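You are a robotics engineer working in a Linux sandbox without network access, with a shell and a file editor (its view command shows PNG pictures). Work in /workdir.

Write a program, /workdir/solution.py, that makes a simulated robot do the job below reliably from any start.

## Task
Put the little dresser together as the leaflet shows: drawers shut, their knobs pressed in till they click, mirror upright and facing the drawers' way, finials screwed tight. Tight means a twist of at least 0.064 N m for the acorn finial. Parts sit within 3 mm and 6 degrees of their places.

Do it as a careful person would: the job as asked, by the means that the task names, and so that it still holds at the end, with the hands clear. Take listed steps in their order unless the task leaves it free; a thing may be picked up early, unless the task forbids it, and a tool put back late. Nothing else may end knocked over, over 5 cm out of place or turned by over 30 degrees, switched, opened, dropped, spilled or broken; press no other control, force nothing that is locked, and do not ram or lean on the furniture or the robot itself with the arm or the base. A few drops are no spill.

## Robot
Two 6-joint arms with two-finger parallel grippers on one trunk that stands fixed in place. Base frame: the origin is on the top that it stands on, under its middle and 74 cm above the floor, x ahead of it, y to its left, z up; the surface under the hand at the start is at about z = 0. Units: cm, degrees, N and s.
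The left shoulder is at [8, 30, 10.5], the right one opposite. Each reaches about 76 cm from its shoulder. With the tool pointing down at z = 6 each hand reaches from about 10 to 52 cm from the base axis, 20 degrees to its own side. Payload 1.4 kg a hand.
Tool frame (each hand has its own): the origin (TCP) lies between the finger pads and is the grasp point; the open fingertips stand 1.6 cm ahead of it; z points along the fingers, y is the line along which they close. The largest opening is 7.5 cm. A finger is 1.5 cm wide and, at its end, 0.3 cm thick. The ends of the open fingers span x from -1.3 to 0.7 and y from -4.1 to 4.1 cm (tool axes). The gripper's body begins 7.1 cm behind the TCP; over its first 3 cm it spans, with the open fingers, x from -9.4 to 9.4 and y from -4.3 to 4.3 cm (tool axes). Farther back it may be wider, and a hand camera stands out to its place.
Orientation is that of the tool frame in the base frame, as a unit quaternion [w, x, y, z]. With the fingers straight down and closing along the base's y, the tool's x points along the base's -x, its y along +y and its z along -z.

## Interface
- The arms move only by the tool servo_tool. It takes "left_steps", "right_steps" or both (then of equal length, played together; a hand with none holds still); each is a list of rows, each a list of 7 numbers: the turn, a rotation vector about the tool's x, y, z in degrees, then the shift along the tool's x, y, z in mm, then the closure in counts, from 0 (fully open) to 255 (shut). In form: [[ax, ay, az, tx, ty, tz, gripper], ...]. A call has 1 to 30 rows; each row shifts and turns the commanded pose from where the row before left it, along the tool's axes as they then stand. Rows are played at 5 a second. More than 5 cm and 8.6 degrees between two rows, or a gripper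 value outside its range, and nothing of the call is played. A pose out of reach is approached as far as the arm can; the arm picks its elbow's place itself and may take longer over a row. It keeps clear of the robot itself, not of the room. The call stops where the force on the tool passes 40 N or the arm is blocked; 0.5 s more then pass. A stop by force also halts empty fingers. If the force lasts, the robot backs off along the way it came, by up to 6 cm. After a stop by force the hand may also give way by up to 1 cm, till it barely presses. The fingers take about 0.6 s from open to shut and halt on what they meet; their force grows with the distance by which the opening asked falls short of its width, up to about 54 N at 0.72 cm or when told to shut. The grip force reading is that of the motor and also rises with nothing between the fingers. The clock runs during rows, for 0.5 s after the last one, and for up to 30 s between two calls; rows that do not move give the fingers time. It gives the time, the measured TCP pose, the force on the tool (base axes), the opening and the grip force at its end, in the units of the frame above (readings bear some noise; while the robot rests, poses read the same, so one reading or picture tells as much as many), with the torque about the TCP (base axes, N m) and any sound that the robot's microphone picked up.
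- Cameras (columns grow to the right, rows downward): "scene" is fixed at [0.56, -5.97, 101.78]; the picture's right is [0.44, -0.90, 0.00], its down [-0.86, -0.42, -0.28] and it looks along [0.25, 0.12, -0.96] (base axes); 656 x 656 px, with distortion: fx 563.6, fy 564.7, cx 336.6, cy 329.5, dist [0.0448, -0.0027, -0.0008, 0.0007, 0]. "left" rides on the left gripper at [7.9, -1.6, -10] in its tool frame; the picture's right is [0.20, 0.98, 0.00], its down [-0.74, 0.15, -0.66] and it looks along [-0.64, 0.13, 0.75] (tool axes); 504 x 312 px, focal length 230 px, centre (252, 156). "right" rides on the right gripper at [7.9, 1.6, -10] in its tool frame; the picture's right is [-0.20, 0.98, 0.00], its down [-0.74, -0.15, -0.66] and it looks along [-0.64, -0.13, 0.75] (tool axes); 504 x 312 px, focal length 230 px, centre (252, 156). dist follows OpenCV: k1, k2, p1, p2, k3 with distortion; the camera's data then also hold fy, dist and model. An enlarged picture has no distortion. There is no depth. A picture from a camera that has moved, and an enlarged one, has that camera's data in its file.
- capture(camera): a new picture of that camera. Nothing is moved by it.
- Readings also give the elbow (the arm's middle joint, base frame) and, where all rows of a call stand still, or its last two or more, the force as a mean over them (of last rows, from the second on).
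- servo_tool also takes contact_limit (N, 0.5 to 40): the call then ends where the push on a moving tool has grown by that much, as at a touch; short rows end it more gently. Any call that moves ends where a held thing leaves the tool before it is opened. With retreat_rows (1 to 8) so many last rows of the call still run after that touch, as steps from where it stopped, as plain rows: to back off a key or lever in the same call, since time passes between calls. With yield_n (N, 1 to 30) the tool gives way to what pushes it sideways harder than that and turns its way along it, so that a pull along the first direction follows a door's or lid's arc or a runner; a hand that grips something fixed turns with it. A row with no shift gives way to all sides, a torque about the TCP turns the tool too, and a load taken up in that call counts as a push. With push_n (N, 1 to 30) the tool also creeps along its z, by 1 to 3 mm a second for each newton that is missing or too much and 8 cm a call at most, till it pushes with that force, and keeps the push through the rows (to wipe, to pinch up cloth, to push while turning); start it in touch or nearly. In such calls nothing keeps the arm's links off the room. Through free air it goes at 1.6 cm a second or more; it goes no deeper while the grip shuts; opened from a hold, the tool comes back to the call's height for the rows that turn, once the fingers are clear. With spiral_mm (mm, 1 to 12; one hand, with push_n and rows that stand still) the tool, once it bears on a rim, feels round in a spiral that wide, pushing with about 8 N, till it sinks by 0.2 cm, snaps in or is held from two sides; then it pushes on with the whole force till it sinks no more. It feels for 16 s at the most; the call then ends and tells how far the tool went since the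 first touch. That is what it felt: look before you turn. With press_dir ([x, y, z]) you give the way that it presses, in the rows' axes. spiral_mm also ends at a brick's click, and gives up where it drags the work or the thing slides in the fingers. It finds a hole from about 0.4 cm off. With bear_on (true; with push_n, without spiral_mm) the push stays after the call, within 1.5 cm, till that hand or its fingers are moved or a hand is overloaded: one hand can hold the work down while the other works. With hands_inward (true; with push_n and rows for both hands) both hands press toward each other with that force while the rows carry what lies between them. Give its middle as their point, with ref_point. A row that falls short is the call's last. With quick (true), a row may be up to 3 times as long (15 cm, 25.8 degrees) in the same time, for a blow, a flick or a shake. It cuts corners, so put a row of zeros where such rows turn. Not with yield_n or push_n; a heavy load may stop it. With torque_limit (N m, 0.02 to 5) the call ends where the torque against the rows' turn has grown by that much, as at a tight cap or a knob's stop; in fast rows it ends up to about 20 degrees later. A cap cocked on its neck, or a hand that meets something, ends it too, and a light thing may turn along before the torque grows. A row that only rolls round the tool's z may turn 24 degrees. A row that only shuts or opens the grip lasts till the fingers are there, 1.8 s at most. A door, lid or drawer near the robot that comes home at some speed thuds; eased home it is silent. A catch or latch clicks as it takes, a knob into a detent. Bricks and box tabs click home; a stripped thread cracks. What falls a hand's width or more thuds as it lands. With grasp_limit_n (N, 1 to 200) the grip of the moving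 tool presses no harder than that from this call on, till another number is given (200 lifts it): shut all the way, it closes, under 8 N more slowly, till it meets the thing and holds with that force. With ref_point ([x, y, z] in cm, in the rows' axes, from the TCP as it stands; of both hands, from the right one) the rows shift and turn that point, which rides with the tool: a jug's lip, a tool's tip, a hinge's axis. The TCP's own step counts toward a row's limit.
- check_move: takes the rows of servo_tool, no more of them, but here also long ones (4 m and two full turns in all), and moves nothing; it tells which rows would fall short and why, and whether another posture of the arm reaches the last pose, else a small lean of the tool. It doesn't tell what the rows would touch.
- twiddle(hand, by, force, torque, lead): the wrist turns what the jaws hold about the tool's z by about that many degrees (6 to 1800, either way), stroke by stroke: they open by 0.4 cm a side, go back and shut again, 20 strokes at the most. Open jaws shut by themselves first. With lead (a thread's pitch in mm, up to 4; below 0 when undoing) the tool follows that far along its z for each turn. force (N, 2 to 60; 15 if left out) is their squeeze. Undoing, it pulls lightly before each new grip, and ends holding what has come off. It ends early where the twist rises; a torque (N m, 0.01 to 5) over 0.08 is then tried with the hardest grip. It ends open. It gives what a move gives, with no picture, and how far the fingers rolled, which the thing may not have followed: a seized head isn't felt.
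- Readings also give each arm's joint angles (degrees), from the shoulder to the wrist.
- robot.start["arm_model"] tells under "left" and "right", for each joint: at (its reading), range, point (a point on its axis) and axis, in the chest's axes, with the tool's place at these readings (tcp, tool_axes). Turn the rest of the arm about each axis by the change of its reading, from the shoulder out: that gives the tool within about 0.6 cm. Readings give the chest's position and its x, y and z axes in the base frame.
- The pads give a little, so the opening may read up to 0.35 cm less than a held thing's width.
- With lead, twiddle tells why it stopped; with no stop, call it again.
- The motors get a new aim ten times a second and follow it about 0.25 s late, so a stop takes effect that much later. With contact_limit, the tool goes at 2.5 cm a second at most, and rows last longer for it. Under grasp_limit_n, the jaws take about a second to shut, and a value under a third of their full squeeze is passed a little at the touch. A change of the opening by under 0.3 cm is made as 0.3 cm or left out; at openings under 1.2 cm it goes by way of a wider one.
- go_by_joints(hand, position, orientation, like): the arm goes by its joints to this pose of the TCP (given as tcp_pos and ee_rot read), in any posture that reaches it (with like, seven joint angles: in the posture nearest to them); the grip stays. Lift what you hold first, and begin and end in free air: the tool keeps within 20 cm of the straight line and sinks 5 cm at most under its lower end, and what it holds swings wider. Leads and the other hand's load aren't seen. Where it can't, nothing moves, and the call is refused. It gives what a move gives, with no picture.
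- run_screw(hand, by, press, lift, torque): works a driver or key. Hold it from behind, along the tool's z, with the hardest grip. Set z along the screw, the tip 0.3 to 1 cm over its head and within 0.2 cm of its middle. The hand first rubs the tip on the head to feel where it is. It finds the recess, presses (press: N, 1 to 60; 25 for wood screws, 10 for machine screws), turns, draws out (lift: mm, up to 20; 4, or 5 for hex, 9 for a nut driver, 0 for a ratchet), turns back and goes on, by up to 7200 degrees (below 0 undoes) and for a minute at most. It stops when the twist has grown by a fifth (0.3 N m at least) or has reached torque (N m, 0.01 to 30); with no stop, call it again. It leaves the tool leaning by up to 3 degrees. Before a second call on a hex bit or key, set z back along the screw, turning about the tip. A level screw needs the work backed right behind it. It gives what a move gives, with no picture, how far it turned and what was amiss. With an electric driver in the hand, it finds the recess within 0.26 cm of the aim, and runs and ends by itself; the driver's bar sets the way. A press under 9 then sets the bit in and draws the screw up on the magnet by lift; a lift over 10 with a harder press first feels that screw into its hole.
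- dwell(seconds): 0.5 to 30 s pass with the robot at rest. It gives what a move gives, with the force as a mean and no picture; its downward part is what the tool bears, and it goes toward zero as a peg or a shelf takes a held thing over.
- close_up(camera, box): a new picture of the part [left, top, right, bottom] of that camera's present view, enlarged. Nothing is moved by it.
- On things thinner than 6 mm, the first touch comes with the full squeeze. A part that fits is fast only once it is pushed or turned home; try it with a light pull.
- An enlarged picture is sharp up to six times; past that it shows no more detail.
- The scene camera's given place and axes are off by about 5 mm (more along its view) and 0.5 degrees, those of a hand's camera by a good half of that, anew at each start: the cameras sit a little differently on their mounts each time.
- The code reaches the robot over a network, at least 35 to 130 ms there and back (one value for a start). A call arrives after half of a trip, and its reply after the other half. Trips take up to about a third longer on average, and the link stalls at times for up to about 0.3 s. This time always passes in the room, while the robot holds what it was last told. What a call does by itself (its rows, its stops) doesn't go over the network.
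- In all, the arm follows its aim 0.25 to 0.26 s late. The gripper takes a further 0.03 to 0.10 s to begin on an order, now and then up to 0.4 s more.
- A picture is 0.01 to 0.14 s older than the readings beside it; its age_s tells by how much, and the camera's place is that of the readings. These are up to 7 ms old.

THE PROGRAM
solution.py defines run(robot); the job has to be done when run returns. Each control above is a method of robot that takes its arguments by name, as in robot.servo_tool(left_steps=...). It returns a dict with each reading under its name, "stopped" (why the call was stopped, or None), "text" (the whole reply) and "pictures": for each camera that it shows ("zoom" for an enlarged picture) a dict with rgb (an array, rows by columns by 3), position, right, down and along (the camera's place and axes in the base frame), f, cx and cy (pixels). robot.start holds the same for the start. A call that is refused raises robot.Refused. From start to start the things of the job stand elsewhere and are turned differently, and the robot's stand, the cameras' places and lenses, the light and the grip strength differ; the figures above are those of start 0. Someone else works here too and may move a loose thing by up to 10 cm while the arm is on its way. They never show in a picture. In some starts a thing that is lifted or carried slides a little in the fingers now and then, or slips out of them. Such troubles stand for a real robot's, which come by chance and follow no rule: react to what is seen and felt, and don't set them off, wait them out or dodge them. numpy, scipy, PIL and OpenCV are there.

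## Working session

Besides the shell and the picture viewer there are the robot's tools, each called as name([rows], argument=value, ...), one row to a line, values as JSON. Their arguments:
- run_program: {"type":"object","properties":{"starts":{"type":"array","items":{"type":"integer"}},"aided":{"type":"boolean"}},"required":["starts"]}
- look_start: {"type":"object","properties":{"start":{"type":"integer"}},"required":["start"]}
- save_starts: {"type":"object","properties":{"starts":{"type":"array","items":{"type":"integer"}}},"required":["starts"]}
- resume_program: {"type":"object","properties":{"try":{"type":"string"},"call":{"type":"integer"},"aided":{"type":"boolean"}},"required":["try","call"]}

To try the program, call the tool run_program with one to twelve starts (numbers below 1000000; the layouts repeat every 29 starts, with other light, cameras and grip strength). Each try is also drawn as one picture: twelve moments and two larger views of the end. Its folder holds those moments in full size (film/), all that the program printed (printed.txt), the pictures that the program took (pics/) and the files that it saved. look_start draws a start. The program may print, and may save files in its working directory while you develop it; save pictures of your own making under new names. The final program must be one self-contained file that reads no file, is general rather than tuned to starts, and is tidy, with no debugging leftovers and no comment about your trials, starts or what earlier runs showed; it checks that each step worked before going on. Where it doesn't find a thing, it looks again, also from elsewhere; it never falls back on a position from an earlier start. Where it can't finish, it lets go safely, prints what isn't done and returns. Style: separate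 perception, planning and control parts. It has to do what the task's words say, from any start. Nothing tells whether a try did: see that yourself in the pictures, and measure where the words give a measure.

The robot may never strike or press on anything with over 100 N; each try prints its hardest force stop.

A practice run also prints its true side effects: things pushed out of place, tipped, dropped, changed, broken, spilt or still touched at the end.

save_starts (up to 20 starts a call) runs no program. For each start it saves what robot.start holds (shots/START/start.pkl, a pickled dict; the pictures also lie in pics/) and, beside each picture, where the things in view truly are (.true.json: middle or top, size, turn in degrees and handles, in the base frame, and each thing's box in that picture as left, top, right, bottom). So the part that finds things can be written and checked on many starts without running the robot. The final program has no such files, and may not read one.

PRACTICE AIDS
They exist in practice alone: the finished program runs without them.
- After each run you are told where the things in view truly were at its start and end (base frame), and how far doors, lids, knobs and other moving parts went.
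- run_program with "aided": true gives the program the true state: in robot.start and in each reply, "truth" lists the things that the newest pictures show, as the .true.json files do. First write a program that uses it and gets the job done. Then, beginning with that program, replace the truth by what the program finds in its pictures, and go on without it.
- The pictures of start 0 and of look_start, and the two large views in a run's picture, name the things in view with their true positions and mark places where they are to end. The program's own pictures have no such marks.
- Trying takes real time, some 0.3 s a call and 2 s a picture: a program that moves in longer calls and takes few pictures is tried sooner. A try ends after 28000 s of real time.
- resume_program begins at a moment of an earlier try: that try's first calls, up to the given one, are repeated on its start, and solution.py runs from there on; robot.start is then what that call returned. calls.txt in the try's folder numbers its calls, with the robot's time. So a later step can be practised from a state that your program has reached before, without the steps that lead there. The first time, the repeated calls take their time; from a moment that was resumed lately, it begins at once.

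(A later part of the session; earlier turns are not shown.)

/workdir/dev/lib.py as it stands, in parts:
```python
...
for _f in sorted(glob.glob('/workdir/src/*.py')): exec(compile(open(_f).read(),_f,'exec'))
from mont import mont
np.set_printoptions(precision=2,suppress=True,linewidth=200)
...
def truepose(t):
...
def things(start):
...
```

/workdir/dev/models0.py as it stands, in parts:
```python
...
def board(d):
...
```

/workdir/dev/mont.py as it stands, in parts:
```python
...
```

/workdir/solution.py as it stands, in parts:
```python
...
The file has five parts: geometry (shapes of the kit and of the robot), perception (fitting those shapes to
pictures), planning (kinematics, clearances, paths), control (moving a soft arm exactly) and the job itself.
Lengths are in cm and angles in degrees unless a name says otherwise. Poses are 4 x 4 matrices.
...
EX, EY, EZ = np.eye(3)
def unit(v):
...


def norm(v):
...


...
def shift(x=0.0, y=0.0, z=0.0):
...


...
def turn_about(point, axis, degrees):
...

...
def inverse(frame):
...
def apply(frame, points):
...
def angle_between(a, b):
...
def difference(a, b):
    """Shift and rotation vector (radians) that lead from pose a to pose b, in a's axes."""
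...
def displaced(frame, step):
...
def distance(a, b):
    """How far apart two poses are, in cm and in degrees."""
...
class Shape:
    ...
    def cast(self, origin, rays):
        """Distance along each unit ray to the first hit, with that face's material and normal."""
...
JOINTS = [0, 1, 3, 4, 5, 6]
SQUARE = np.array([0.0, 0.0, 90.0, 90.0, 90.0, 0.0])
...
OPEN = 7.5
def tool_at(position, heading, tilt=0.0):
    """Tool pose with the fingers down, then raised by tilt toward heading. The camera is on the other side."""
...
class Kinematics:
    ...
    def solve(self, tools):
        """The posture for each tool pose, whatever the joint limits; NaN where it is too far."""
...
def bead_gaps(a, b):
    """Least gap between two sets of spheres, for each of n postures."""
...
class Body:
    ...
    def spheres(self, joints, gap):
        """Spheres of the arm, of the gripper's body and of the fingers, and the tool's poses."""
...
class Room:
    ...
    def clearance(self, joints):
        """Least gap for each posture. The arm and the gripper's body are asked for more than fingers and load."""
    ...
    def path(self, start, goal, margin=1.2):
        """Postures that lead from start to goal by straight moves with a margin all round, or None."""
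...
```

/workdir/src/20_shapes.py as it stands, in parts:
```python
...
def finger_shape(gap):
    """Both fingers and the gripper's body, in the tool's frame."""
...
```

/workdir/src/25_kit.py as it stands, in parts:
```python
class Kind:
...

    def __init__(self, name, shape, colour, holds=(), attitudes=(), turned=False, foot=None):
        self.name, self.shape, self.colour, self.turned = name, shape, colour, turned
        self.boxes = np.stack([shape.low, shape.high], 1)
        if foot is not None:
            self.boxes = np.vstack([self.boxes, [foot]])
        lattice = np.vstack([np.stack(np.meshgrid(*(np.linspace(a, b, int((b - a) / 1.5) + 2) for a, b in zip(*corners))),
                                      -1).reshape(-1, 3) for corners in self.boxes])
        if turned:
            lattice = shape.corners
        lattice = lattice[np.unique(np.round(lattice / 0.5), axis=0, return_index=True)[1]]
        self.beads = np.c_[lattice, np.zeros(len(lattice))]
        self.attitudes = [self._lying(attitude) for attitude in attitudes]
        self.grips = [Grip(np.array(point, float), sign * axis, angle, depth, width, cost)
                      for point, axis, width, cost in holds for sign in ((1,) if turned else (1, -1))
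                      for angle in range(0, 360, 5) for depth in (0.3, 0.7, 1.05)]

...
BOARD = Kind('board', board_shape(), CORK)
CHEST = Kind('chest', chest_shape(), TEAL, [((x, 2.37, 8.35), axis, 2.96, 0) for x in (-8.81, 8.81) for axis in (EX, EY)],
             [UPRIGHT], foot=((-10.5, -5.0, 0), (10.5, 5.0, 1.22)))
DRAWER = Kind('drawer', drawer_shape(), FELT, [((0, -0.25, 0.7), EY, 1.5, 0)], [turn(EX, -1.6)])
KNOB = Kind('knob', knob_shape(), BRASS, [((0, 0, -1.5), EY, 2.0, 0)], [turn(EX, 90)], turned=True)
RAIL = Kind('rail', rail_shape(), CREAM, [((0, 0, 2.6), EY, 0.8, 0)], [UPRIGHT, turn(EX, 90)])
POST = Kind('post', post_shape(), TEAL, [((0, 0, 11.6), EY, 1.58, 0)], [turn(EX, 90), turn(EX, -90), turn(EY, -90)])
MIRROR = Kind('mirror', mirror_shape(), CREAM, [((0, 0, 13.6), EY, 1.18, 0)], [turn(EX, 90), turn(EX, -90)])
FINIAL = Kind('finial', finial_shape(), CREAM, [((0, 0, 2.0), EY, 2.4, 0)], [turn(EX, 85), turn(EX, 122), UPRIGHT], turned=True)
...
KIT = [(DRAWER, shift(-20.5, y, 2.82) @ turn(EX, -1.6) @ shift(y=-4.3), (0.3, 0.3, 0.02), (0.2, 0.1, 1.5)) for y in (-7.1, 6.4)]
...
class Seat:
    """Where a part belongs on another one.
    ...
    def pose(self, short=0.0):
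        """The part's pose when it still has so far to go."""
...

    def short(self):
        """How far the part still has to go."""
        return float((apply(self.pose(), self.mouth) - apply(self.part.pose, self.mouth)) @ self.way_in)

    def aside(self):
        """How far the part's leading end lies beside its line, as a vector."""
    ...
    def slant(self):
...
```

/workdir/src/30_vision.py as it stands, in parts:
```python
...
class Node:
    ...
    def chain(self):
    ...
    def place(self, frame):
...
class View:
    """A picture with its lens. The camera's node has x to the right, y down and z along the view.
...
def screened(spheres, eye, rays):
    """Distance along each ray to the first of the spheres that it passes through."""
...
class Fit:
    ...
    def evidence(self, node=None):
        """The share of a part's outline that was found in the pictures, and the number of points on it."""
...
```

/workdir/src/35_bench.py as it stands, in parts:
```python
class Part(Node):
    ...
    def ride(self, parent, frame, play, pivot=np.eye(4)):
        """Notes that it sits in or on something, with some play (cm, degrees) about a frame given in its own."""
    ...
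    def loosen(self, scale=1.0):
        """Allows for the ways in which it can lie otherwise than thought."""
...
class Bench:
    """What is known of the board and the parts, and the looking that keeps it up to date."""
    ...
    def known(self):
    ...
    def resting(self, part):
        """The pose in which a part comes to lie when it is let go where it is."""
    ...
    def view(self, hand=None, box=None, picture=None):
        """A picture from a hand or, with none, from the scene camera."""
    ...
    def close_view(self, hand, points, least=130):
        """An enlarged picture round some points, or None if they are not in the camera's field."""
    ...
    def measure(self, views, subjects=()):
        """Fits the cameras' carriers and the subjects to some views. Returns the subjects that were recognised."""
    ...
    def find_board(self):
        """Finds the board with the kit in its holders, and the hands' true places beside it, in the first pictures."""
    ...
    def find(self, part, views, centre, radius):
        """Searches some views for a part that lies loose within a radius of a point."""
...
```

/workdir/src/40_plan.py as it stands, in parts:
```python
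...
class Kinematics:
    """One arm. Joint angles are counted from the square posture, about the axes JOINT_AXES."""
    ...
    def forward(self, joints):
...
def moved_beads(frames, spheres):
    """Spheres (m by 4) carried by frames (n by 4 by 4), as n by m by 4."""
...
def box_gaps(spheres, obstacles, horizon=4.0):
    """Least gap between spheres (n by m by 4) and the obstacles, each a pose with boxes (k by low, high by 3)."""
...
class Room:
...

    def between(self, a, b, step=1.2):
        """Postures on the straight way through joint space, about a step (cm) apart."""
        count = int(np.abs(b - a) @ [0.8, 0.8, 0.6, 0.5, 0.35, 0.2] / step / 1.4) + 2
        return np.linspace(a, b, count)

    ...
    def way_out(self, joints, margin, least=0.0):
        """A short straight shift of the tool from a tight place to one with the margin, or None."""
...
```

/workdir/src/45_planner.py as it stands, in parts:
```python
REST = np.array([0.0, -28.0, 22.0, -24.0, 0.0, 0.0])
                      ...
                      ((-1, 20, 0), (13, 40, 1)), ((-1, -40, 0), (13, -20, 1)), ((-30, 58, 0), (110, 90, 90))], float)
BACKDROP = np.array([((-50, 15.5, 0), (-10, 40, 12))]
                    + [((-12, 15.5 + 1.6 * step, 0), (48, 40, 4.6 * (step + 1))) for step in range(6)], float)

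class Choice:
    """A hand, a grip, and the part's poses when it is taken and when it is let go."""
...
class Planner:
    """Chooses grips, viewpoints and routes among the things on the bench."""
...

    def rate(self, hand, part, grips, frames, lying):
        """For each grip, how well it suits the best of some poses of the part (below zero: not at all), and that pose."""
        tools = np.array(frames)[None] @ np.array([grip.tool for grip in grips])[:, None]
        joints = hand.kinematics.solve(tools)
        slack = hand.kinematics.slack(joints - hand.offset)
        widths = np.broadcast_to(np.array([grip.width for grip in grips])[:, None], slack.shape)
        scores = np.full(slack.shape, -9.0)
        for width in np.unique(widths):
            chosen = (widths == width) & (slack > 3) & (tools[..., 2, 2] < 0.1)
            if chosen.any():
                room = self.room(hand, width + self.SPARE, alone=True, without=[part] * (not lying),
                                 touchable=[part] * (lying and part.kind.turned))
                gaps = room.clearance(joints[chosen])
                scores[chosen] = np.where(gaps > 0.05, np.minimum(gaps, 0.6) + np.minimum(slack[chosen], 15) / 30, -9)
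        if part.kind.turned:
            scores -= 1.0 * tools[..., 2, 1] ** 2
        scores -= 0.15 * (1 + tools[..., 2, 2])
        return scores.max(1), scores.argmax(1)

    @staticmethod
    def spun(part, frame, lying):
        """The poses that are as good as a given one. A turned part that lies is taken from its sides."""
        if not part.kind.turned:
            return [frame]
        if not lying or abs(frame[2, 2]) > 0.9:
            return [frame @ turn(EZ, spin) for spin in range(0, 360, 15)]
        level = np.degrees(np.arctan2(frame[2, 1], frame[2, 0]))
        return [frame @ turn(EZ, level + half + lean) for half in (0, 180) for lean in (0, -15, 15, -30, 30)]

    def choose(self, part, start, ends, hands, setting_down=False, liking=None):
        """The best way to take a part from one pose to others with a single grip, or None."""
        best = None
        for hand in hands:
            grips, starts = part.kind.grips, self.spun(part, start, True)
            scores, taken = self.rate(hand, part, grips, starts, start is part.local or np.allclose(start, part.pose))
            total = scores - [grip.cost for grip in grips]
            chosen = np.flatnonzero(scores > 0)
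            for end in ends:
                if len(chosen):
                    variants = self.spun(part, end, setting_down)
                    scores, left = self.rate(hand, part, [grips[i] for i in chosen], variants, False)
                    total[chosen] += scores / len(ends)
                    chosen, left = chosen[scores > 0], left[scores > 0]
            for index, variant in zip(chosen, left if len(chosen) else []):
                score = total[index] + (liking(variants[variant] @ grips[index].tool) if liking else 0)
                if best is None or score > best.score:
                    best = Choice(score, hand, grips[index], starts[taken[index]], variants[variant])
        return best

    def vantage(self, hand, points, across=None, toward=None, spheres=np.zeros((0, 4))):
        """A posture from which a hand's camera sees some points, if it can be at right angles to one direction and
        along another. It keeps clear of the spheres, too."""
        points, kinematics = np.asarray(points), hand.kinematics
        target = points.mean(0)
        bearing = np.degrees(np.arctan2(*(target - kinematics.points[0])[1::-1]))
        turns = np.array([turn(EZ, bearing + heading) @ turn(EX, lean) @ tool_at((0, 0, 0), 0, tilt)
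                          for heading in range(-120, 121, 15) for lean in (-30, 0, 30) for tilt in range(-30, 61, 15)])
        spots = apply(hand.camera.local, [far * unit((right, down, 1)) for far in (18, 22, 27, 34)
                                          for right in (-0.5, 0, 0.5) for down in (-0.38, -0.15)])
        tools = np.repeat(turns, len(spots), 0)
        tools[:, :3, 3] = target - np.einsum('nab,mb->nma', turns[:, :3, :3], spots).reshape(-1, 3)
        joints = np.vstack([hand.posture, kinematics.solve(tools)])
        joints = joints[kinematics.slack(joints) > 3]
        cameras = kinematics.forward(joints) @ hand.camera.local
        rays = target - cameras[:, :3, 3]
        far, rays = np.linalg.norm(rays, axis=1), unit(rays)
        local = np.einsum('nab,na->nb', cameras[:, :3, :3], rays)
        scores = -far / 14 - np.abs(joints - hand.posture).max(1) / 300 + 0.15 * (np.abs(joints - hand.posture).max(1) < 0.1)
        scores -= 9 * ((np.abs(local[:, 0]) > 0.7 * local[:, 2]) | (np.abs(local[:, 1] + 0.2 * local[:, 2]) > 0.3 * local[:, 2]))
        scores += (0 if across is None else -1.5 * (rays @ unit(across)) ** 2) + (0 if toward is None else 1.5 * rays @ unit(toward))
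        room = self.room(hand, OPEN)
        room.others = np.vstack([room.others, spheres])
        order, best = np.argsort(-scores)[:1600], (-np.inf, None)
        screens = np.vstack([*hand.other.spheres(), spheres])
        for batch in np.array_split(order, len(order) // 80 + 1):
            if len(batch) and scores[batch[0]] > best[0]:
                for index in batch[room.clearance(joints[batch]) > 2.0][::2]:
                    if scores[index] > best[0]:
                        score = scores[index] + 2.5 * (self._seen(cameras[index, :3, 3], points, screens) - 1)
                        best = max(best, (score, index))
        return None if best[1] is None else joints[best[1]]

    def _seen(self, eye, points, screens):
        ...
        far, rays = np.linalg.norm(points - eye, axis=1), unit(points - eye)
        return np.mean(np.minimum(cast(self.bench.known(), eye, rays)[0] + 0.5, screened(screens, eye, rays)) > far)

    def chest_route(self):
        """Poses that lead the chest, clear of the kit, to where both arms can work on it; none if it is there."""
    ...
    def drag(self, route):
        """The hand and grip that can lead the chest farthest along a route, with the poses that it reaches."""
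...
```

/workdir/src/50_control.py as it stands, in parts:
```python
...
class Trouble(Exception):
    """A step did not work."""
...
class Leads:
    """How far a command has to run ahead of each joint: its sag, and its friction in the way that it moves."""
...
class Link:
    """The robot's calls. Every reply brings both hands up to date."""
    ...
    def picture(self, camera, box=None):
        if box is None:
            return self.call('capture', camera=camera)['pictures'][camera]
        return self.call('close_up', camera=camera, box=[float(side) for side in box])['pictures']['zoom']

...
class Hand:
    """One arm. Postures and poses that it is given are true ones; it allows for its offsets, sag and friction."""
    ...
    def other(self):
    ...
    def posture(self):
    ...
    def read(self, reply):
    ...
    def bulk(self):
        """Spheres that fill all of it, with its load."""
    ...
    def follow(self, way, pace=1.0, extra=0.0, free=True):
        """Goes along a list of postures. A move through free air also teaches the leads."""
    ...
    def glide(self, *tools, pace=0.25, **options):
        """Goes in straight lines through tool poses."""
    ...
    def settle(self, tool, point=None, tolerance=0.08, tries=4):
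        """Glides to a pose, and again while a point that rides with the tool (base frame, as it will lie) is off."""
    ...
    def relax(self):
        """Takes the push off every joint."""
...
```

```bash
cd /workdir && python3 - <<'E'
p='src/45_planner.py'; t=open(p).read()
a=t.index('    def rate(self'); b=t.index('    @staticmethod\n    def spun')
t=t[:a]+'''    def rate(self, hand, part, grips, frames, present=False):
        """How well each grip suits each of some poses of the part; below zero, not at all. Present, it lies there now."""
        tools = np.array(frames)[None] @ np.array([grip.tool for grip in grips])[:, None]
        joints = hand.kinematics.solve(tools)
        slack = hand.kinematics.slack(joints - hand.offset)
        widths = np.broadcast_to(np.array([grip.width for grip in grips])[:, None], slack.shape)
        scores = np.full(slack.shape, -99.0)
        for width in np.unique(widths):
            chosen = (widths == width) & (slack > 3) & (tools[..., 2, 2] < 0.1)
            if chosen.any():
                room = self.room(hand, width + self.SPARE, alone=True, without=[part] * (not present or part.kind.turned))
                gaps = room.clearance(joints[chosen])
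                scores[chosen] = np.where(gaps > 0.05, 1 + np.minimum(gaps, 0.6) + np.minimum(slack[chosen], 15) / 30, -99)
        return scores - part.kind.turned * tools[..., 2, 1] ** 2 - 0.15 * (1 + tools[..., 2, 2])

'''+t[b:]
a=t.index('    def choose(self'); b=t.index('    def vantage')
t=t[:a]+'''    def choose(self, part, ends, hands, start=None, setting_down=False, liking=None):
        """The best way to take a part from where it lies, or from a start, through other poses with one grip; or None."""
        best = None
        for hand in hands:
            starts = self.spun(part, part.pose if start is None else start, True)
            taking = self.rate(hand, part, part.kind.grips, starts, start is None)
            grips = [grip for grip, scores in zip(part.kind.grips, taking) if scores.max() > 0]
            taking = taking[taking.max(1) > 0]
            if not grips:
                continue
            variants = [self.spun(part, end, setting_down) for end in ends]
            total = np.min([self.rate(hand, part, grips, frames) for frames in variants], 0)
            for index, variant in zip(*np.nonzero(total > 0)):
                grip, end = grips[index], variants[-1][variant]
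                score = total[index, variant] + taking[index].max() - grip.cost + (liking(end @ grip.tool) if liking else 0)
                if best is None or score > best.score:
                    best = Choice(score, hand, grip, starts[taking[index].argmax()], end)
        return best

'''+t[b:]
t=t.replace("return np.mean(np.minimum(cast(self.bench.known(), eye, rays)[0] + 0.5, screened(screens, eye, rays)) > far)",
"standing = [part for part in self.bench.known() if part not in [hand.load for hand in self.hands]]\n        return np.mean(np.minimum(cast(standing, eye, rays)[0] + 0.5, screened(screens, eye, rays)) > far)")
open(p,'w').write(t)
E
cat > src/55_skills.py <<'E'


class Worker:
    """Moves that need both the eyes and the hands: going, looking, taking and putting in."""

    def __init__(self, robot):
        self.link = Link(robot)
        self.bench = Bench(self.link)
        self.planner = Planner(self.bench)

    def travel(self, hand, goal, insist=True):
        """Goes round everything to a posture. If need be, the other arm makes way."""
        for margin, yielding in ((1.5, False), (1.5, True), (0.8, False)):
            if yielding and not (insist and not hand.other.load and self.rest(hand.other)):
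                continue
            way = self.planner.room(hand).path(hand.posture, goal, margin)
            if way is not None:
                return hand.follow(way[1:], 0.8)
        raise Trouble(f'the {hand.side} arm found no free way')

    def rest(self, hand):
        """Draws an arm back over its own base. Tells whether it had to move."""
        if np.abs(hand.posture - REST).max() < 5:
            return False
        self.travel(hand, REST, insist=False)
        return True

    def make_way(self, hand, tools):
        """Sends the other arm to rest unless it is well clear of where a hand is to work."""
        joints = hand.kinematics.solve(np.array(tools))
        if bead_gaps(np.concatenate(hand.body.spheres(joints, hand.gap)[:3], 1), hand.other.bulk()).min() < 4:
            self.rest(hand.other)

    def watch(self, hand, points, **wishes):
        """Takes a hand's camera to where it sees some points. Tells whether there is such a place."""
        goal = self.planner.vantage(hand, points, **wishes)
        if goal is not None and np.abs(goal - hand.posture).max() > 0.2:
            self.travel(hand, goal, insist=False)
        return goal is not None

    def look(self, hands, subjects, points=None, wide=True, doubt=1.0):
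        """Measures some parts in new pictures. Tells whether all of them were seen."""
        views = [self.bench.view(hand) for hand in hands if wide]
        views += [view for view in (self.bench.close_view(hand, points) for hand in hands if points is not None) if view]
        for part in subjects:
            part.loosen(doubt)
        return bool(views) and len(self.bench.measure(views, subjects)) == len(subjects)

    def take(self, part, choice, force=30):
        """Closes a hand on a part, looking at it on the way in."""
        hand, grip = choice.hand, choice.grip
        part.place(choice.start)
        planned = part.pose
        self.make_way(hand, [planned @ grip.tool])
        hand.set_gap(grip.width + self.planner.SPARE)
        back = self.planner.room(hand).way_out(hand.kinematics.solve(planned @ grip.tool), 1.6, 3.5)
        if back is None:
            raise Trouble(f'there is no way to the {part.name}')
        self.travel(hand, hand.kinematics.solve(pose(back) @ planned @ grip.tool))
        for first in (True, False):
            near = apply(part.pose, grip.point + 2.2 * np.array(list(itertools.product((-1, 1), repeat=3))))
            if not self.look([hand], [part], near if not first or part.kind.turned else None, first, 1.0 if first else 0.4):
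                part.known = False
                raise Trouble(f'the {part.name} is not where it was')
            if first:
                hand.glide(pose(unit(back) * max(norm(back) - 1.6, 1.9)) @ part.pose @ grip.tool)
        hand.settle(part.pose @ grip.tool, tolerance=0.2, tries=2)
        hand.set_gap(0, force)
        if not -0.55 < hand.gap - grip.width < 0.3:
            self.let_go(hand, grip.width)
            raise Trouble(f'the fingers missed the {part.name}')
        held = inverse(hand.pose) @ part.pose
        axis, point = held[:3, :3] @ grip.axis, apply(held, grip.point)
        held = shift(y=-point[1]) @ turn_about(point, np.cross(axis, EY), angle_between(axis, EY)) @ held
        part.ride(hand.node, hand.pose @ held, ((0.2, 0.08, 0.2), (1.5, 3.0, 1.5)), inverse(held))
        hand.load = part

    def let_go(self, hand, width=None):
        """Opens the fingers a little and draws them off whatever they held."""
        part, hand.load = hand.load, None
        if part and part.parent is hand.node:
            part.lay(self.bench.resting(part))
        hand.relax()
        hand.set_gap(min((width or hand.gap + 0.2) + self.planner.SPARE, OPEN))
        back = self.planner.room(hand).way_out(hand.posture, 1.6, 2.0)
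        hand.glide(pose(3 * EZ if back is None else back) @ hand.pose, pace=0.4)

    def fetch(self, seat, hands, hover, until, liking=None):
        """Takes a part and carries it to its line, hover short of the seat, in a grip that lets it go in as far as until."""
        part = seat.part
        choice = self.planner.choose(part, [seat.pose(hover), seat.pose(until)], hands, liking=liking)
        if choice is None:
            raise Trouble(f'no grip suits the {part.name}')
        hand = choice.hand
        seat.local = seat.local @ inverse(seat.pose(until)) @ choice.end
        self.take(part, choice)
        hand.glide(shift(z=3.2) @ hand.pose, pace=0.3)
        self.make_way(hand, [self.tool_for(seat, short) for short in (hover, until)])
        self.travel(hand, hand.kinematics.solve(self.tool_for(seat, hover)))
        return hand

    @staticmethod
    def tool_for(seat, short):
        return seat.pose(short) @ inverse(seat.part.local)

    def watch_entry(self, hand, seat, until, toward):
        """Brings the other hand's camera to where it sees the part enter, from another side."""
        ahead = np.concatenate(hand.body.spheres(hand.kinematics.solve(self.tool_for(seat, until))[None], hand.gap + 1.5)[:3], 1)
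        self.watch(hand.other, seat.landmarks(), across=seat.entry - hand.camera.pose[:3, 3], toward=toward, spheres=ahead[0, ::2])

    def check(self, seat, first=False):
        """Measures a part against its seat with both hands' cameras."""
        subjects = [seat.part] + [node for node in seat.base.chain() if node is not self.bench.board]
        if not self.look(self.link.hands, subjects, seat.landmarks(1.2), first, 1.0 if first else 0.5):
            raise Trouble(f'the {seat.part.name} or its seat is not where it was')

    def line_up(self, hand, seat, short, tolerance=0.07):
        """Brings a held part onto its line."""
        for _ in range(4):
            hand.settle(self.tool_for(seat, short), apply(seat.pose(short), seat.mouth), tolerance)
            self.check(seat)
            if norm(seat.aside()) < 1.3 * tolerance and abs(seat.short() - short) < 0.2 and seat.slant() < 2:
                break

    def insert(self, hand, seat, until):
        """Puts a held part into its seat as far as until."""
        self.check(seat, first=True)
        for _ in range(4):
            self.line_up(hand, seat, seat.depth + 0.35)
            hand.glide(self.tool_for(seat, seat.depth - 0.8), pace=0.06, free=False)
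            self.check(seat)
            if seat.short() < seat.depth - 0.3:
                break
        else:
            raise Trouble(f'the {seat.part.name} would not go in')
        hand.glide(self.tool_for(seat, until), pace=0.15, free=False)
E
python3 - <<'E'
p='/workdir/src/25_kit.py'; t=open(p).read()
t=t.replace('''    def short(self):''','''    def landmarks(self, room=0.0):
        """Points round the part's leading end, just before it enters."""
        corners = self.part.shape.corners
        leading = corners[np.abs((corners - self.mouth) @ self.axis) < 0.3]
        leading = np.array(list(itertools.product(*zip(leading.min(0) - room, leading.max(0) + room))))
        return apply(self.pose(self.depth + 0.5), leading)

    def short(self):''')
open(p,'w').write(t)
E
cat > src/60_job.py <<'E'


# ======================================================================================================
# The job
# ======================================================================================================

class Job(Worker):
    def survey(self):
        bench = self.bench
        views = bench.find_board()
        if not bench.find(bench.chest, views, bench.board.middle, 14):
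            raise Trouble('the chest was not found')
        for finial in bench.finials:
            bench.find(finial, views, apply(bench.board.pose, (25, -5, 0)), 24)

    def set_chest(self):
        chest = self.bench.chest
        for _ in range(6):
            route = self.planner.chest_route()
            if not route:
                return
            choice = self.planner.drag(route)
            if choice is None:
                raise Trouble('the chest cannot be reached')
            hand = choice.hand
            self.take(chest, choice, 45)
            self.make_way(hand, [frame @ choice.grip.tool for frame in choice.end[::4]])
            hand.glide(*[frame @ inverse(chest.local) for frame in choice.end], pace=0.5, free=False)
            self.let_go(hand)
            self.look([hand], [chest], doubt=2)

    def drawer_seat(self, index):
        return Seat(self.bench.drawers[index], self.bench.chest, shift((5.31, -5.31)[index], -5.5, 3.95), EY, (0, 9.63, 0), 9.63,
                    ((0.08, 0.5, 0.05), (0.5, 0.3, 1.0)))

    def put_drawer(self, index):
        seat = self.drawer_seat(index)
        hand = self.fetch(seat, [self.link.left], seat.depth + 1.8, 3.0)
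        self.watch_entry(hand, seat, 3.0, seat.way_in - 0.5 * EZ)
        self.insert(hand, seat, 3.0)
        seat.part.ride(seat.base, seat.pose(seat.short()), seat.play)
        self.let_go(hand)
        self.shut_drawer(hand, seat)

    def shut_drawer(self, hand, seat):
        self.look(self.link.hands, [seat.part, seat.base])
        hand.set_gap(0)
        def pushing(short):
            return seat.pose(short) @ shift(0, -1, 0.8) @ tool_at((0, 0, 0), 90, 50) @ shift(0.7, 0, -1.65)
        self.make_way(hand, [pushing(0), pushing(4)])
        self.travel(hand, hand.kinematics.solve(pushing(seat.short() + 1.6)))
        hand.glide(pushing(-0.4), pace=0.12, free=False)
        seat.part.place(seat.pose())
        hand.glide(pushing(2.5))
        self.look(self.link.hands, [seat.part, seat.base])

    def steps(self):
        return [('survey', self.survey), ('chest', self.set_chest), ('drawer0', lambda: self.put_drawer(0)),
                ('drawer1', lambda: self.put_drawer(1))]
E
cat > dev/harness.py <<'E'


# ---------------------------------------------------------------- development harness
import pickle, io, base64, time, traceback, zlib
np.set_printoptions(precision=2, suppress=True, linewidth=200)
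KINDS = {k.name: k for k in (BOARD, CHEST, DRAWER, KNOB, RAIL, POST, MIRROR, FINIAL)}
DEV = dict(calls=0, pics=0, t=0.0, n=0, log=open('log.txt', 'w') if 'OFFLINE' not in globals() else None, cpu=time.process_time())
CLASSES = {c.__name__: c for c in list(globals().values()) if isinstance(c, type) and c.__module__ == Job.__module__}

def log(*a, show=False):
    s = '[%d %.0fs] ' % (DEV['calls'], DEV['t']) + ' '.join(str(x) for x in a)
    if DEV['log']: DEV['log'].write(s + '\n'); DEV['log'].flush()
    if show or DEV.get('verbose'): print(s)

def dumps(obj, job):
    ids = {id(job.link.robot): ('robot',), id(job.bench.start): ('start',)}
    for n, k in KINDS.items(): ids[id(k)] = ('kind', n); ids[id(k.shape)] = ('shape', n)
    for n, c in CLASSES.items(): ids[id(c)] = ('class', n)
    for h in job.link.hands: ids[id(h.node.shape)] = ('fingers', h.gap)
    class P(pickle.Pickler):
        def persistent_id(self, o): return ids.get(id(o))
    f = io.BytesIO(); P(f).dump(obj); return f.getvalue()

def loads(data, robot, start):
    class U(pickle.Unpickler):
        def persistent_load(self, p):
            return {'robot': lambda: robot, 'start': lambda: start, 'kind': lambda: KINDS[p[1]], 'shape': lambda: KINDS[p[1]].shape,
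                    'class': lambda: CLASSES[p[1]], 'fingers': lambda: finger_shape(p[1])}[p[0]]()
    return U(io.BytesIO(data)).load()

View.__getstate__ = lambda self: {k: v for k, v in self.__dict__.items() if k not in ('rgb', 'looks')}
def _wrap(cls, name):
    def deco(f):
        old = getattr(cls, name); setattr(cls, name, lambda self, *a, **k: f(old, self, *a, **k))
    return deco

@_wrap(View, '__init__')
def _(old, self, picture, *a, **k):
    old(self, picture, *a, **k); self.meta = {k: v for k, v in picture.items() if k != 'rgb'}

@_wrap(Link, 'call')
def _(old, self, name, **k):
    r = old(self, name, **k); DEV['calls'] += 1; DEV['t'] = r.get('t', DEV['t']); DEV['reply'] = r
    if name in ('capture', 'close_up'):
        DEV['pics'] += 1; key = k['camera'] if name == 'capture' else 'zoom'
        r['pictures'][key]['file'] = '%03d_%s' % (DEV['calls'], key)
    else:
        extra = [l for l in str(r.get('text', '')).split('\n') if not l.startswith(('left_', 'right_', 't:', 'chest '))]
        if r.get('stopped') or any(w in str(r.get('text', '')).lower() for w in ('click', 'thud', 'crack', 'sound', 'heard')): log('REPLY', extra)
    if r.get('truth'): DEV['truth'] = r['truth']
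    return r

@_wrap(Bench, 'measure')
def _(old, self, views, subjects=()):
    job = DEV['job']
    if DEV['log'] and DEV.get('dump', True):
        DEV['n'] += 1; open('m%04d.pkl' % DEV['calls'], 'wb').write(dumps((job, views, list(subjects)), job))
    before = [n.pose for n in list(subjects) + [h.node for h in self.link.hands]]; t = time.process_time()
    r = old(self, views, subjects); fit = self.last_fit
    log('  measure', len(views), ' '.join('%s ev %.2f/%d mv %.2f/%.1f' % (p.name, *fit.evidence(p), *distance(b, p.pose)) + ('' if p in r else ' ABSENT') for p, b in zip(subjects, before)),
        'hands', ' '.join('%.2f/%.1f' % distance(b, h.pose) for b, h in zip(before[-2:], self.link.hands)), 'cpu %.1f' % (time.process_time() - t))
    return r

@_wrap(Hand, 'glide')
def _(old, self, *tools, **k):
    q = self.posture; old(self, *tools, **k); goal = self.kinematics.solve(tools[-1])
    log('  glide', self.side, 'want', goal - q, 'left', goal - self.posture, 'err', tools[-1][:3, 3] - self.pose[:3, 3])

@_wrap(Hand, 'set_gap')
def _(old, self, gap, force=None):
    old(self, gap, force); log('  gap', self.side, gap, force, '->', self.gap, DEV['reply'].get(self.side + '_grasp_force'))

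@_wrap(Worker, 'travel')
def _(old, self, hand, goal, *a, **k):
    t = time.process_time(); old(self, hand, goal, *a, **k)
    log(' travel', hand.side, 'to', hand.pose[:3, 3], 'q', goal.round(0), 'left', goal - hand.posture, 'cpu %.1f' % (time.process_time() - t))

@_wrap(Worker, 'take')
def _(old, self, part, choice, *a, **k):
    tool = choice.start @ choice.grip.tool
    log('take', part.name, choice.hand.side, 'z', tool[:3, 2], 'x', tool[:3, 0], 'depth', apply(inverse(choice.grip.tool), choice.grip.point)[2].round(2), 'score %.2f' % choice.score)
    return old(self, part, choice, *a, **k)

@_wrap(Worker, 'check')
def _(old, self, seat, *a, **k):
    try: return old(self, seat, *a, **k)
    finally: log(' check', seat.part.name, 'in %.2f' % (seat.depth - seat.short()), 'aside', seat.base.pose[:3, :3].T @ seat.aside(), 'turn', np.degrees(difference(seat.pose(), seat.part.pose)[3:]).round(1))

def run(robot):
    if globals().get('RESUME'):
        job, first, DEV['t'], start = loads(zlib.decompress(base64.b64decode(RESUME)), robot, None)
        job.bench.start = {k: dict(v, rgb=np.zeros(v['shape'], np.uint8)) for k, v in start.items()}
        DEV['calls'] = RESUME_CALL
    else:
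        job, first = Job(robot), 0
    DEV['job'] = job
    start = {k: dict({a: b for a, b in v.items() if a != 'rgb'}, shape=v['rgb'].shape) for k, v in job.bench.start.items()}
    for k, v in job.bench.start.items(): v['file'] = '000_' + k
    wall = time.time()
    for index, (name, step) in list(enumerate(job.steps()))[first:]:
        if DEV['log']: open('state_%s_%d.pkl' % (name, DEV['calls']), 'wb').write(dumps((job, index, DEV['t'], start), job))
        log('==', name)
        try: job.attempt(name, step) if hasattr(job, 'attempt') else step()
        except Exception as e:
            log('FAILED', name, repr(e), show=True); log(traceback.format_exc(), show=not isinstance(e, Trouble)); break
        if name == globals().get('LAST'):
            if DEV['log']: open('state_end_%d.pkl' % DEV['calls'], 'wb').write(dumps((job, index + 1, DEV['t'], start), job))
            break
    log('end pics', DEV['pics'], 'cpu %.0f' % (time.process_time() - DEV['cpu']), 'wall %.0f' % (time.time() - wall), show=True)
E
cat > dev/build.py <<'E'
import sys,glob,base64,zlib,re
# usage: build.py final | [last=STEP] [resume=runs/X/state_name_call.pkl] [extra.py ...]
t=''.join(open(f).read() for f in sorted(glob.glob('/workdir/src/*.py')))
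if 'final' not in sys.argv:
    t+=open('/workdir/dev/harness.py').read()
    for a in sys.argv[1:]:
        if a.startswith('last='): t+='\nLAST=%r\n'%a[5:]
        elif a.startswith('resume='):
            f=glob.glob(a[7:]+'*')[0]; c=int(re.findall(r'(\d+)\.pkl',f)[0]); print(f,'call',c)
            t+='\nRESUME=%r\nRESUME_CALL=%d\n'%(base64.b64encode(zlib.compress(open(f,'rb').read())).decode(),c)
        else: t+='\n'+open(a).read()
open('/workdir/solution.py','w').write(t.rstrip('\n')+'\n'); compile(t,'solution.py','exec')
E
python3 - <<'E'
p='/workdir/dev/lib.py'; t=open(p).read()
t=t.replace("from mont import mont","OFFLINE=True\nexec(compile(open('/workdir/dev/harness.py').read(),'/workdir/dev/harness.py','exec'))\nfrom mont import mont")
open(p,'w').write(t)
E
cat > dev/mock.py <<'E'
from lib import *
# belief is truth: checks planning only
class Mock:
    def __init__(s,st): s.start=pickle.load(open(f'/workdir/shots/{st}/start.pkl','rb')); s.t=0
    def servo_tool(s,**k):
        r={'stopped':None}; job=DEV['job']; n=0
        for h in job.link.hands:
            rows=k.get(h.side+'_steps')
            if rows:
                n=len(rows); assert n<=30
                for row in rows:
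                    assert norm(row[:3])<=8.6 and norm(row[3:6])<=50,row
                    s.cmd[h]=displaced(s.cmd[h],np.r_[np.array(row[3:6])/10,np.radians(row[:3])])
                q=h.kinematics.solve(s.cmd[h]); a=np.zeros(7); a[JOINTS]=q*h.kinematics.signs+SQUARE
                r[h.side+'_joint angles']=a; g=7.5*(1-rows[-1][6]/255)
                r[h.side+'_finger_gap']=max(g,s.width.get(h,0)-0.1)
                if g>s.width.get(h,0)+0.3 and h.gap<g-0.3: s.width[h]=0
        s.t+=n*0.2+0.6; r['t']=s.t; return r
Leads.lead=lambda self,w: 0*self.values[:,1]*w
Worker.look=lambda self,hands,subjects,*a,**k: DEV.__setitem__('pics',DEV['pics']+len(hands)) or True
_take=Worker.take
def take(self,part,choice,*a,**k):
    R=self.link.robot; sg=Hand.set_gap
    def set_gap(h,gap,force=None):
        if gap==0: R.width[h]=choice.grip.width
        sg(h,gap,force)
    Hand.set_gap=set_gap
    try: return _take(self,part,choice,*a,**k)
    finally: Hand.set_gap=sg
Worker.take=take
def survey(self):
    B=self.bench; T=things(DEV['st']); R=self.link.robot
    R.cmd={h:h.command.copy() for h in self.link.hands}; R.width={}
    B.board.lay(truepose([t for t in T if 'board' in t['name']][0])); B.chest.lay(truepose([t for t in T if 'chest' in t['name']][0]))
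    for part,(_,home,cm,dg) in zip(B.kit,KIT): part.ride(B.board,B.board.pose@home,(cm,dg))
    for f,t in zip(B.finials,[t for t in T if 'finial' in t['name']]): f.lay(truepose(t)); f.lay(B.resting(f))
Job.survey=survey
if __name__=='__main__':
    DEV['verbose']='-v' in sys.argv
    for a in sys.argv[1:]:
        if a.endswith('.py'): exec(open(a).read())
    for st in [int(a) for a in sys.argv[1:] if a.isdigit()] or range(20):
        DEV.update(st=st,calls=0,pics=0,t=0,cpu=time.process_time()); print(st,end=' '); run(Mock(st))
E
cd dev && python3 mock.py -v 7 2>&1 | grep -v "glide\|gap" | cut -c1-200
```

```text
7 [0 0s] == survey
[0 0s] == chest
[0 0s] take chest left z [ 0.  0. -1.] x [-1.  0.  0.] depth 1.05 score 43.58
[2 4s]  travel left to [23.88 11.11 13.5 ] q [-40.   4.   8. -12.   0.  40.] left [-0. -0.  0.  0.  0.  0.] cpu 0.1
[11 27s] take chest left z [ 0.  0. -1.] x [-0.31  0.95  0.  ] depth 1.05 score 5.68
[13 32s]  travel left to [31.49 15.5  13.5 ] q [-35.  12.  -1. -11.   0. -37.] left [-0. -0.  0.  0.  0.  0.] cpu 0.0
[20 43s] == drawer0
[20 43s] take drawer left z [-0.03 -0.   -1.  ] x [-0.  1.  0.] depth 0.7 score 3.69
[22 47s]  travel left to [18.39 26.15  8.35] q [-33. -26.  44. -17.  -1. -57.] left [-0. -0.  0.  0.  0.  0.] cpu 0.0
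[28 65s]  travel left to [16.82  0.33  5.95] q [-72.  20.   6. -26.   0. -18.] left [-0. -0.  0.  0.  0.  0.] cpu 3.1
[28 65s]  check drawer in -1.80 aside [ 0. -0. -0.] turn [-0. -0.  0.]
[29 66s]  check drawer in -0.35 aside [ 0. -0. -0.] turn [-0. -0.  0.]
[30 69s]  check drawer in 0.80 aside [ 0. -0. -0.] turn [-0.  0.  0.]
[37 85s]  travel left to [21.19  0.19  5.87] q [-80.   7.  28. -48.  49.  75.] left [-0. -0.  0.  0.  0.  0.] cpu 0.3
[39 92s] == drawer1
[39 92s] take drawer left z [-0.03 -0.   -1.  ] x [-0.  1.  0.] depth 0.7 score 3.69
[42 102s]  travel left to [31.89 26.15  8.35] q [-17.   2.  22. -23.  -0. -73.] left [-0. -0.  0.  0.  0.  0.] cpu 0.1
[48 120s]  travel left to [16.82 10.95  5.95] q [-65.  -1.  31. -30.  -0. -25.] left [-0. -0.  0.  0. -0.  0.] cpu 2.6
[48 120s]  check drawer in -1.80 aside [ 0. -0.  0.] turn [ 0. -0.  0.]
[49 121s]  check drawer in -0.35 aside [ 0. -0. -0.] turn [ 0. -0.  0.]
[50 124s]  check drawer in 0.80 aside [ 0. -0. -0.] turn [0. 0. 0.]
[57 140s]  travel left to [21.19 10.81  5.88] q [-75. -18.  52. -51.  48.  67.] left [-0. -0.  0.  0.  0.  0.] cpu 0.6
[59 148s] end pics 30 cpu 12 wall 12
```

```bash
cd /workdir/dev && cat > x1.py <<'E'
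@_wrap(Planner,'vantage')
def _(old,self,hand,points,**k):
    t=time.process_time(); r=old(self,hand,points,**k)
    if r is None:
        room=self.room(hand,OPEN); print('none',hand.posture,room.clearance(hand.posture),np.mean(points,0))
    else:
        c=hand.kinematics.forward(r)@hand.camera.local; ray=np.mean(points,0)-c[:3,3]
        print('vantage',r.round(0),'ray',unit(ray),norm(ray),'across',unit(k['across'])@unit(ray),'cpu',time.process_time()-t)
    return r
E
python3 mock.py x1.py 7 2>&1 | cut -c1-200
```

```text
Traceback (most recent call last):
  File "/workdir/dev/mock.py", line 41, in <module>
    if a.endswith('.py'): exec(open(a).read())
                          ~~~~^^^^^^^^^^^^^^^^
  File "<string>", line 1, in <module>
NameError: name '_wrap' is not defined. Did you mean: 'wrap'?
```

```bash
cd /workdir/dev && sed -i 's/_wrap/around/g' harness.py x1.py && python3 mock.py x1.py 7 2>&1 | cut -c1-200
```

```text
7 none [  0.5  25.6 -16.2  -8.6   0.7  -1. ] [-2.] [27.93  0.19  4.5 ]
none [  0.5  25.6 -16.2  -8.6   0.7  -1. ] [-2.] [27.93 10.81  4.5 ]
[59 148s] end pics 30 cpu 11 wall 11
```

```bash
cd /workdir/dev && cat >> lib.py <<'E'
def why(room,q):
    arm,gr,fi,tools=room.body.spheres(np.atleast_2d(q),room.gap)
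    for nm,s in (('arm',arm[:,3:]),('gripper',gr),('fingers',fi)):
        g=[round(float(box_gaps(s,[o])[0]),1) for o in room.obstacles]; print(nm,g,'other',bead_gaps(s,room.others).round(1),'self',bead_gaps(s,arm[:,:9]).round(1))
E
sed -i "s/print('none',/why(room,hand.posture); print('none',/" x1.py && python3 mock.py x1.py 7 2>&1 | cut -c1-200
```

```text
7 arm [4.0, -1.7, 4.0, 4.0, 4.0, 4.0, 4.0, 4.0, 4.0, 4.0, 4.0, 4.0, 4.0] other [12.] self [-7.4]
gripper [4.0, 0.7, 4.0, 4.0, 4.0, 4.0, 4.0, 4.0, 4.0, 4.0, 4.0, 4.0, 4.0] other [14.8] self [9.8]
fingers [4.0, 1.8, 4.0, 4.0, 4.0, 4.0, 4.0, 4.0, 4.0, 4.0, 3.1, 4.0, 4.0] other [21.] self [21.9]
none [  0.5  25.6 -16.2  -8.6   0.7  -1. ] [-2.] [27.93  0.19  4.5 ]
arm [4.0, -1.7, 4.0, 4.0, 4.0, 4.0, 4.0, 4.0, 4.0, 4.0, 4.0, 4.0, 4.0] other [22.9] self [-7.4]
gripper [4.0, 0.7, 4.0, 4.0, 4.0, 4.0, 4.0, 4.0, 4.0, 4.0, 4.0, 4.0, 4.0] other [24.] self [9.8]
fingers [4.0, 1.8, 4.0, 4.0, 4.0, 4.0, 4.0, 4.0, 4.0, 4.0, 3.1, 4.0, 4.0] other [27.5] self [21.9]
none [  0.5  25.6 -16.2  -8.6   0.7  -1. ] [-2.] [27.93 10.81  4.5 ]
[59 148s] end pics 30 cpu 10 wall 10
```

```bash
cd /workdir && python3 - <<'E'
p='src/45_planner.py'; t=open(p).read()
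t=t.replace('''BACKDROP = np.array([((-50, 15.5, 0), (-10, 40, 12))]
                    + [((-12, 15.5 + 1.6 * step, 0), (48, 40, 4.6 * (step + 1))) for step in range(6)], float)''',
'''BACKDROP = np.array([((-50, 15.8, 0), (-10, 40, 11.5))]
                    + [((-12, 15.8 + step, 0), (48, 40, 2.67 * (step + 1))) for step in range(10)], float)''')
t=t.replace('''        joints = joints[kinematics.slack(joints) > 3]
        cameras =''','''        joints = joints[kinematics.slack(joints) > 3]
        room = self.room(hand, OPEN)
        room.others = np.vstack([room.others, spheres])
        joints = joints[room.roughly(joints) > 1.8]
        cameras =''')
t=t.replace('''        room = self.room(hand, OPEN)
        room.others = np.vstack([room.others, spheres])
        order, best = np.argsort(-scores)[:1600], (-np.inf, None)''','''        order, best = np.argsort(-scores)[:1200], (-np.inf, None)''')
t=t.replace("room.clearance(joints[batch]) > 2.0][::2]","room.clearance(joints[batch]) > 1.6][::2]")
t=t.replace("        room = self.room(hand, OPEN)\n","        room = self.room(hand)\n")
open(p,'w').write(t)
p='src/40_plan.py'; t=open(p).read()
t=t.replace('''    def between(self''','''    def roughly(self, joints):
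        """A quick upper limit to the clearance, from the far corners of the gripper alone."""
        corners = np.array([(0, 0, 1.3, 0.3), (8.7, self.body.camera_y, -10.9, 2.0), (-8.3, 0, -6.6, 1.4), (-4.4, 0, -19, 3.5)])
        spheres = moved_beads(self.body.kinematics.forward(joints), corners)
        return np.minimum(box_gaps(spheres, self.obstacles), bead_gaps(spheres, self.others[::2]))

    def between(self''')
open(p,'w').write(t)
E
cd dev;  python3 mock.py x1.py 7 2>&1 | cut -c1-200; python3 - <<'E'
from lib import *
k=Kinematics(pickle.load(open('/workdir/shots/0/start.pkl','rb'))['arm_model']['left'],np.array([0,0,10.5])); print(k.points,k.tool,k.limits)
E
```

```text
7 vantage [113. -47.  55. -33. -56. -60.] ray [ 0.81  0.56 -0.17] 34.00002370144227 across 0.4288288148741859 cpu 0.42623568600000006
vantage [ 80. -41.  55. -68. -43.   7.] ray [ 0.45  0.86 -0.25] 34.00122517313669 across 0.09971196252215805 cpu 0.377067555
[67 189s] end pics 30 cpu 9 wall 9
[[ 6.   30.    6.41]
 [ 8.   30.   10.5 ]
 [ 8.   30.   36.9 ]
 [32.5  30.   42.91]
 [32.5  30.   35.5 ]
 [32.5  30.   31.98]] [[-1.    0.    0.   28.1 ]
 [ 0.    1.    0.   30.  ]
 [ 0.    0.   -1.   18.87]
 [ 0.    0.    0.    1.  ]] [[-173.  148.]
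 [ -88.  118.]
 [ -88.   85.]
 [-178.   -2.]
 [ -88.   88.]
 [-118.  118.]]
```

```bash
cd /workdir && python3 - <<'E'
p='src/45_planner.py'; t=open(p).read()
t=t.replace("        joints = joints[kinematics.slack(joints) > 3]\n        room","        joints = joints[(kinematics.slack(joints) > 3) & (np.abs(joints[:, 0]) < 100) & (joints[:, 1] > -35)]\n        room")
open(p,'w').write(t)
E
cd dev; python3 mock.py x1.py 7 0 2>&1 | cut -c1-200; cd ..; python3 dev/build.py last=drawer0
```

```text
7 vantage [  4. -31.  40. -42.  33.  40.] ray [ 0.23  0.92 -0.32] 34.000212331169045 across -0.0296576540734969 cpu 0.3222623760000003
vantage [ 33. -10.  18. -36.  37.  50.] ray [ 0.04  0.91 -0.42] 34.00101299600702 across -0.09745422107230448 cpu 0.34077554899999996
[61 157s] end pics 30 cpu 8 wall 8
0 vantage [-3. -5. 19. -6. 52. 63.] ray [ 0.2   0.89 -0.4 ] 34.000191195148155 across 0.004170575270679856 cpu 0.3002612950000003
vantage [ 24. -12.  27. -28.  27. -26.] ray [ 0.38  0.74 -0.56] 34.00081423855794 across 0.2857932487196573 cpu 0.3304835130000008
[52 143s] end pics 27 cpu 13 wall 13
```

run_program(starts=[0,7])

```text
start 0: the program ran to its end; ended at 168 s after 136 calls; force stops 0; side effects: mini drawer0 is still touched; picture: runs/012_start0/film.png
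truly, at the start (base frame, cm): little teal chest middle [26.8, 3.8, 4.9], turned -90.0 degrees; little drawer middle [21.5, 24.2, 2.8], turned -90.0 degrees; little drawer middle [35.0, 24.3, 2.8], turned -90.0 degrees; scalloped rail middle [26.4, -19.7, 2.4], turned -90.0 degrees; mirror post middle [19.3, -14.3, 8.4], turned -90.0 degrees; mirror post middle [19.4, -20.3, 8.4], turned 90.0 degrees; arched mirror middle [34.4, -19.7, 7.8], turned -90.0 degrees; brass drawer knob middle [20.7, 35.3, 2.4], turned -90.0 degrees; brass drawer knob middle [28.7, 35.3, 2.4], turned -90.0 degrees; acorn finial middle [16.5, -26.1, 1.8], turned 158.0 degrees; acorn finial middle [29.7, -29.8, 1.8], turned 124.0 degrees; yellow t-shirt middle [58.9, 20.6, 3.5], its own corners (two of the hem, then the upper outer ends) [[61.3, 14.6, 0.1], [56.6, 19.7, 0.1], [60.0, 31.2, 0.1], [62.8, 23.0, 0.1]], the middle of its top edge [61.0, 22.2, 7.7], 17% lying open; dresser leaflet middle [58.4, -11.0, 13.3], turned -90.0 degrees; dresser project board middle [28.7, 3.8, 1.4], turned -90.0 degrees
truly, at the end (base frame, cm): little teal chest middle [33.1, 4.0, 4.9], turned -90.0 degrees; little drawer middle [22.1, -1.4, 4.6], turned -91.0 degrees; little drawer middle [35.0, 24.3, 2.8], turned -90.0 degrees; scalloped rail middle [26.4, -19.7, 2.4], turned -90.0 degrees; mirror post middle [19.3, -14.3, 8.4], turned -90.0 degrees; mirror post middle [19.4, -20.3, 8.4], turned 90.0 degrees; arched mirror middle [34.4, -19.7, 7.8], turned -90.0 degrees; brass drawer knob middle [20.8, 35.3, 2.4], turned -90.0 degrees; brass drawer knob middle [28.8, 35.3, 2.4], turned -90.0 degrees; acorn finial middle [16.5, -26.1, 1.8], turned 158.0 degrees; acorn finial middle [29.7, -29.8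, 1.8], turned 124.0 degrees; dresser project board middle [28.7, 3.8, 1.4], turned -90.0 degrees; dresser leaflet middle [58.4, -11.0, 13.3], turned -90.0 degrees; yellow t-shirt middle [58.9, 20.6, 3.5], its own corners (two of the hem, then the upper outer ends) [[61.3, 14.6, 0.1], [56.6, 19.7, 0.1], [60.0, 31.2, 0.1], [62.8, 23.0, 0.1]], the middle of its top edge [61.0, 22.2, 7.7], 17% lying open
[136 168s] FAILED drawer0 Trouble('the drawer would not go in')
[136 168s] end pics 49 cpu 29 wall 251

start 7: the program ran to its end; ended at 171 s after 131 calls; force stops 0; side effects: mini drawer0 is still touched; picture: runs/012_start7/film.png
truly, at the start (base frame, cm): little teal chest middle [26.4, 2.3, 4.9], turned 90.0 degrees; little drawer middle [22.9, 26.0, 2.8], turned -90.0 degrees; little drawer middle [36.4, 26.0, 2.8], turned -90.0 degrees; scalloped rail middle [27.5, -18.0, 2.4], turned -90.0 degrees; mirror post middle [20.5, -12.5, 8.4], turned -90.0 degrees; mirror post middle [20.5, -18.5, 8.4], turned 90.0 degrees; arched mirror middle [35.5, -18.0, 7.8], turned -90.0 degrees; brass drawer knob middle [22.3, 37.0, 2.4], turned -90.0 degrees; brass drawer knob middle [30.3, 37.0, 2.4], turned -90.0 degrees; acorn finial middle [12.6, -18.4, 1.2], turned -35.0 degrees; acorn finial middle [28.7, -33.7, 1.2], turned -53.0 degrees; yellow t-shirt middle [58.9, 20.6, 3.5], its own corners (two of the hem, then the upper outer ends) [[61.3, 14.6, 0.1], [56.6, 19.7, 0.1], [60.0, 31.2, 0.1], [62.8, 23.0, 0.1]], the middle of its top edge [61.0, 22.2, 7.7], 17% lying open; dresser leaflet middle [57.6, -10.6, 13.3], turned -89.0 degrees; dresser project board middle [30.0, 5.5, 1.4], turned -90.0 degrees; armchair leaflet middle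 [44.5, -21.6, -21.2], turned 0.0 degrees; doll armchair middle [14.0, -21.5, -21.8], turned -90.0 degrees
truly, at the end (base frame, cm): little teal chest middle [34.4, 5.7, 4.9], turned -88.0 degrees; little drawer middle [23.6, 0.2, 4.7], turned -88.0 degrees; little drawer middle [36.4, 26.0, 2.8], turned -90.0 degrees; scalloped rail middle [27.5, -18.0, 2.4], turned -90.0 degrees; mirror post middle [20.5, -12.5, 8.4], turned -90.0 degrees; mirror post middle [20.5, -18.5, 8.4], turned 90.0 degrees; arched mirror middle [35.5, -18.0, 7.8], turned -90.0 degrees; brass drawer knob middle [22.3, 37.0, 2.4], turned -90.0 degrees; brass drawer knob middle [30.3, 37.0, 2.4], turned -90.0 degrees; acorn finial middle [28.7, -33.7, 1.2], turned -53.0 degrees; dresser project board middle [30.0, 5.5, 1.4], turned -90.0 degrees; dresser leaflet middle [57.6, -10.6, 13.3], turned -89.0 degrees; doll armchair middle [14.0, -21.5, -21.8], turned -90.0 degrees; yellow t-shirt middle [58.9, 20.6, 3.5], its own corners (two of the hem, then the upper outer ends) [[61.3, 14.6, 0.1], [56.6, 19.7, 0.1], [60.0, 31.2, 0.1], [62.8, 23.0, 0.1]], the middle of its top edge [61.0, 22.2, 7.7], 17% lying open; armchair leaflet middle [44.5, -21.6, -21.2], turned 0.0 degrees
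[131 171s] FAILED drawer0 Trouble('the drawer would not go in')
[131 171s] end pics 46 cpu 24 wall 265
```

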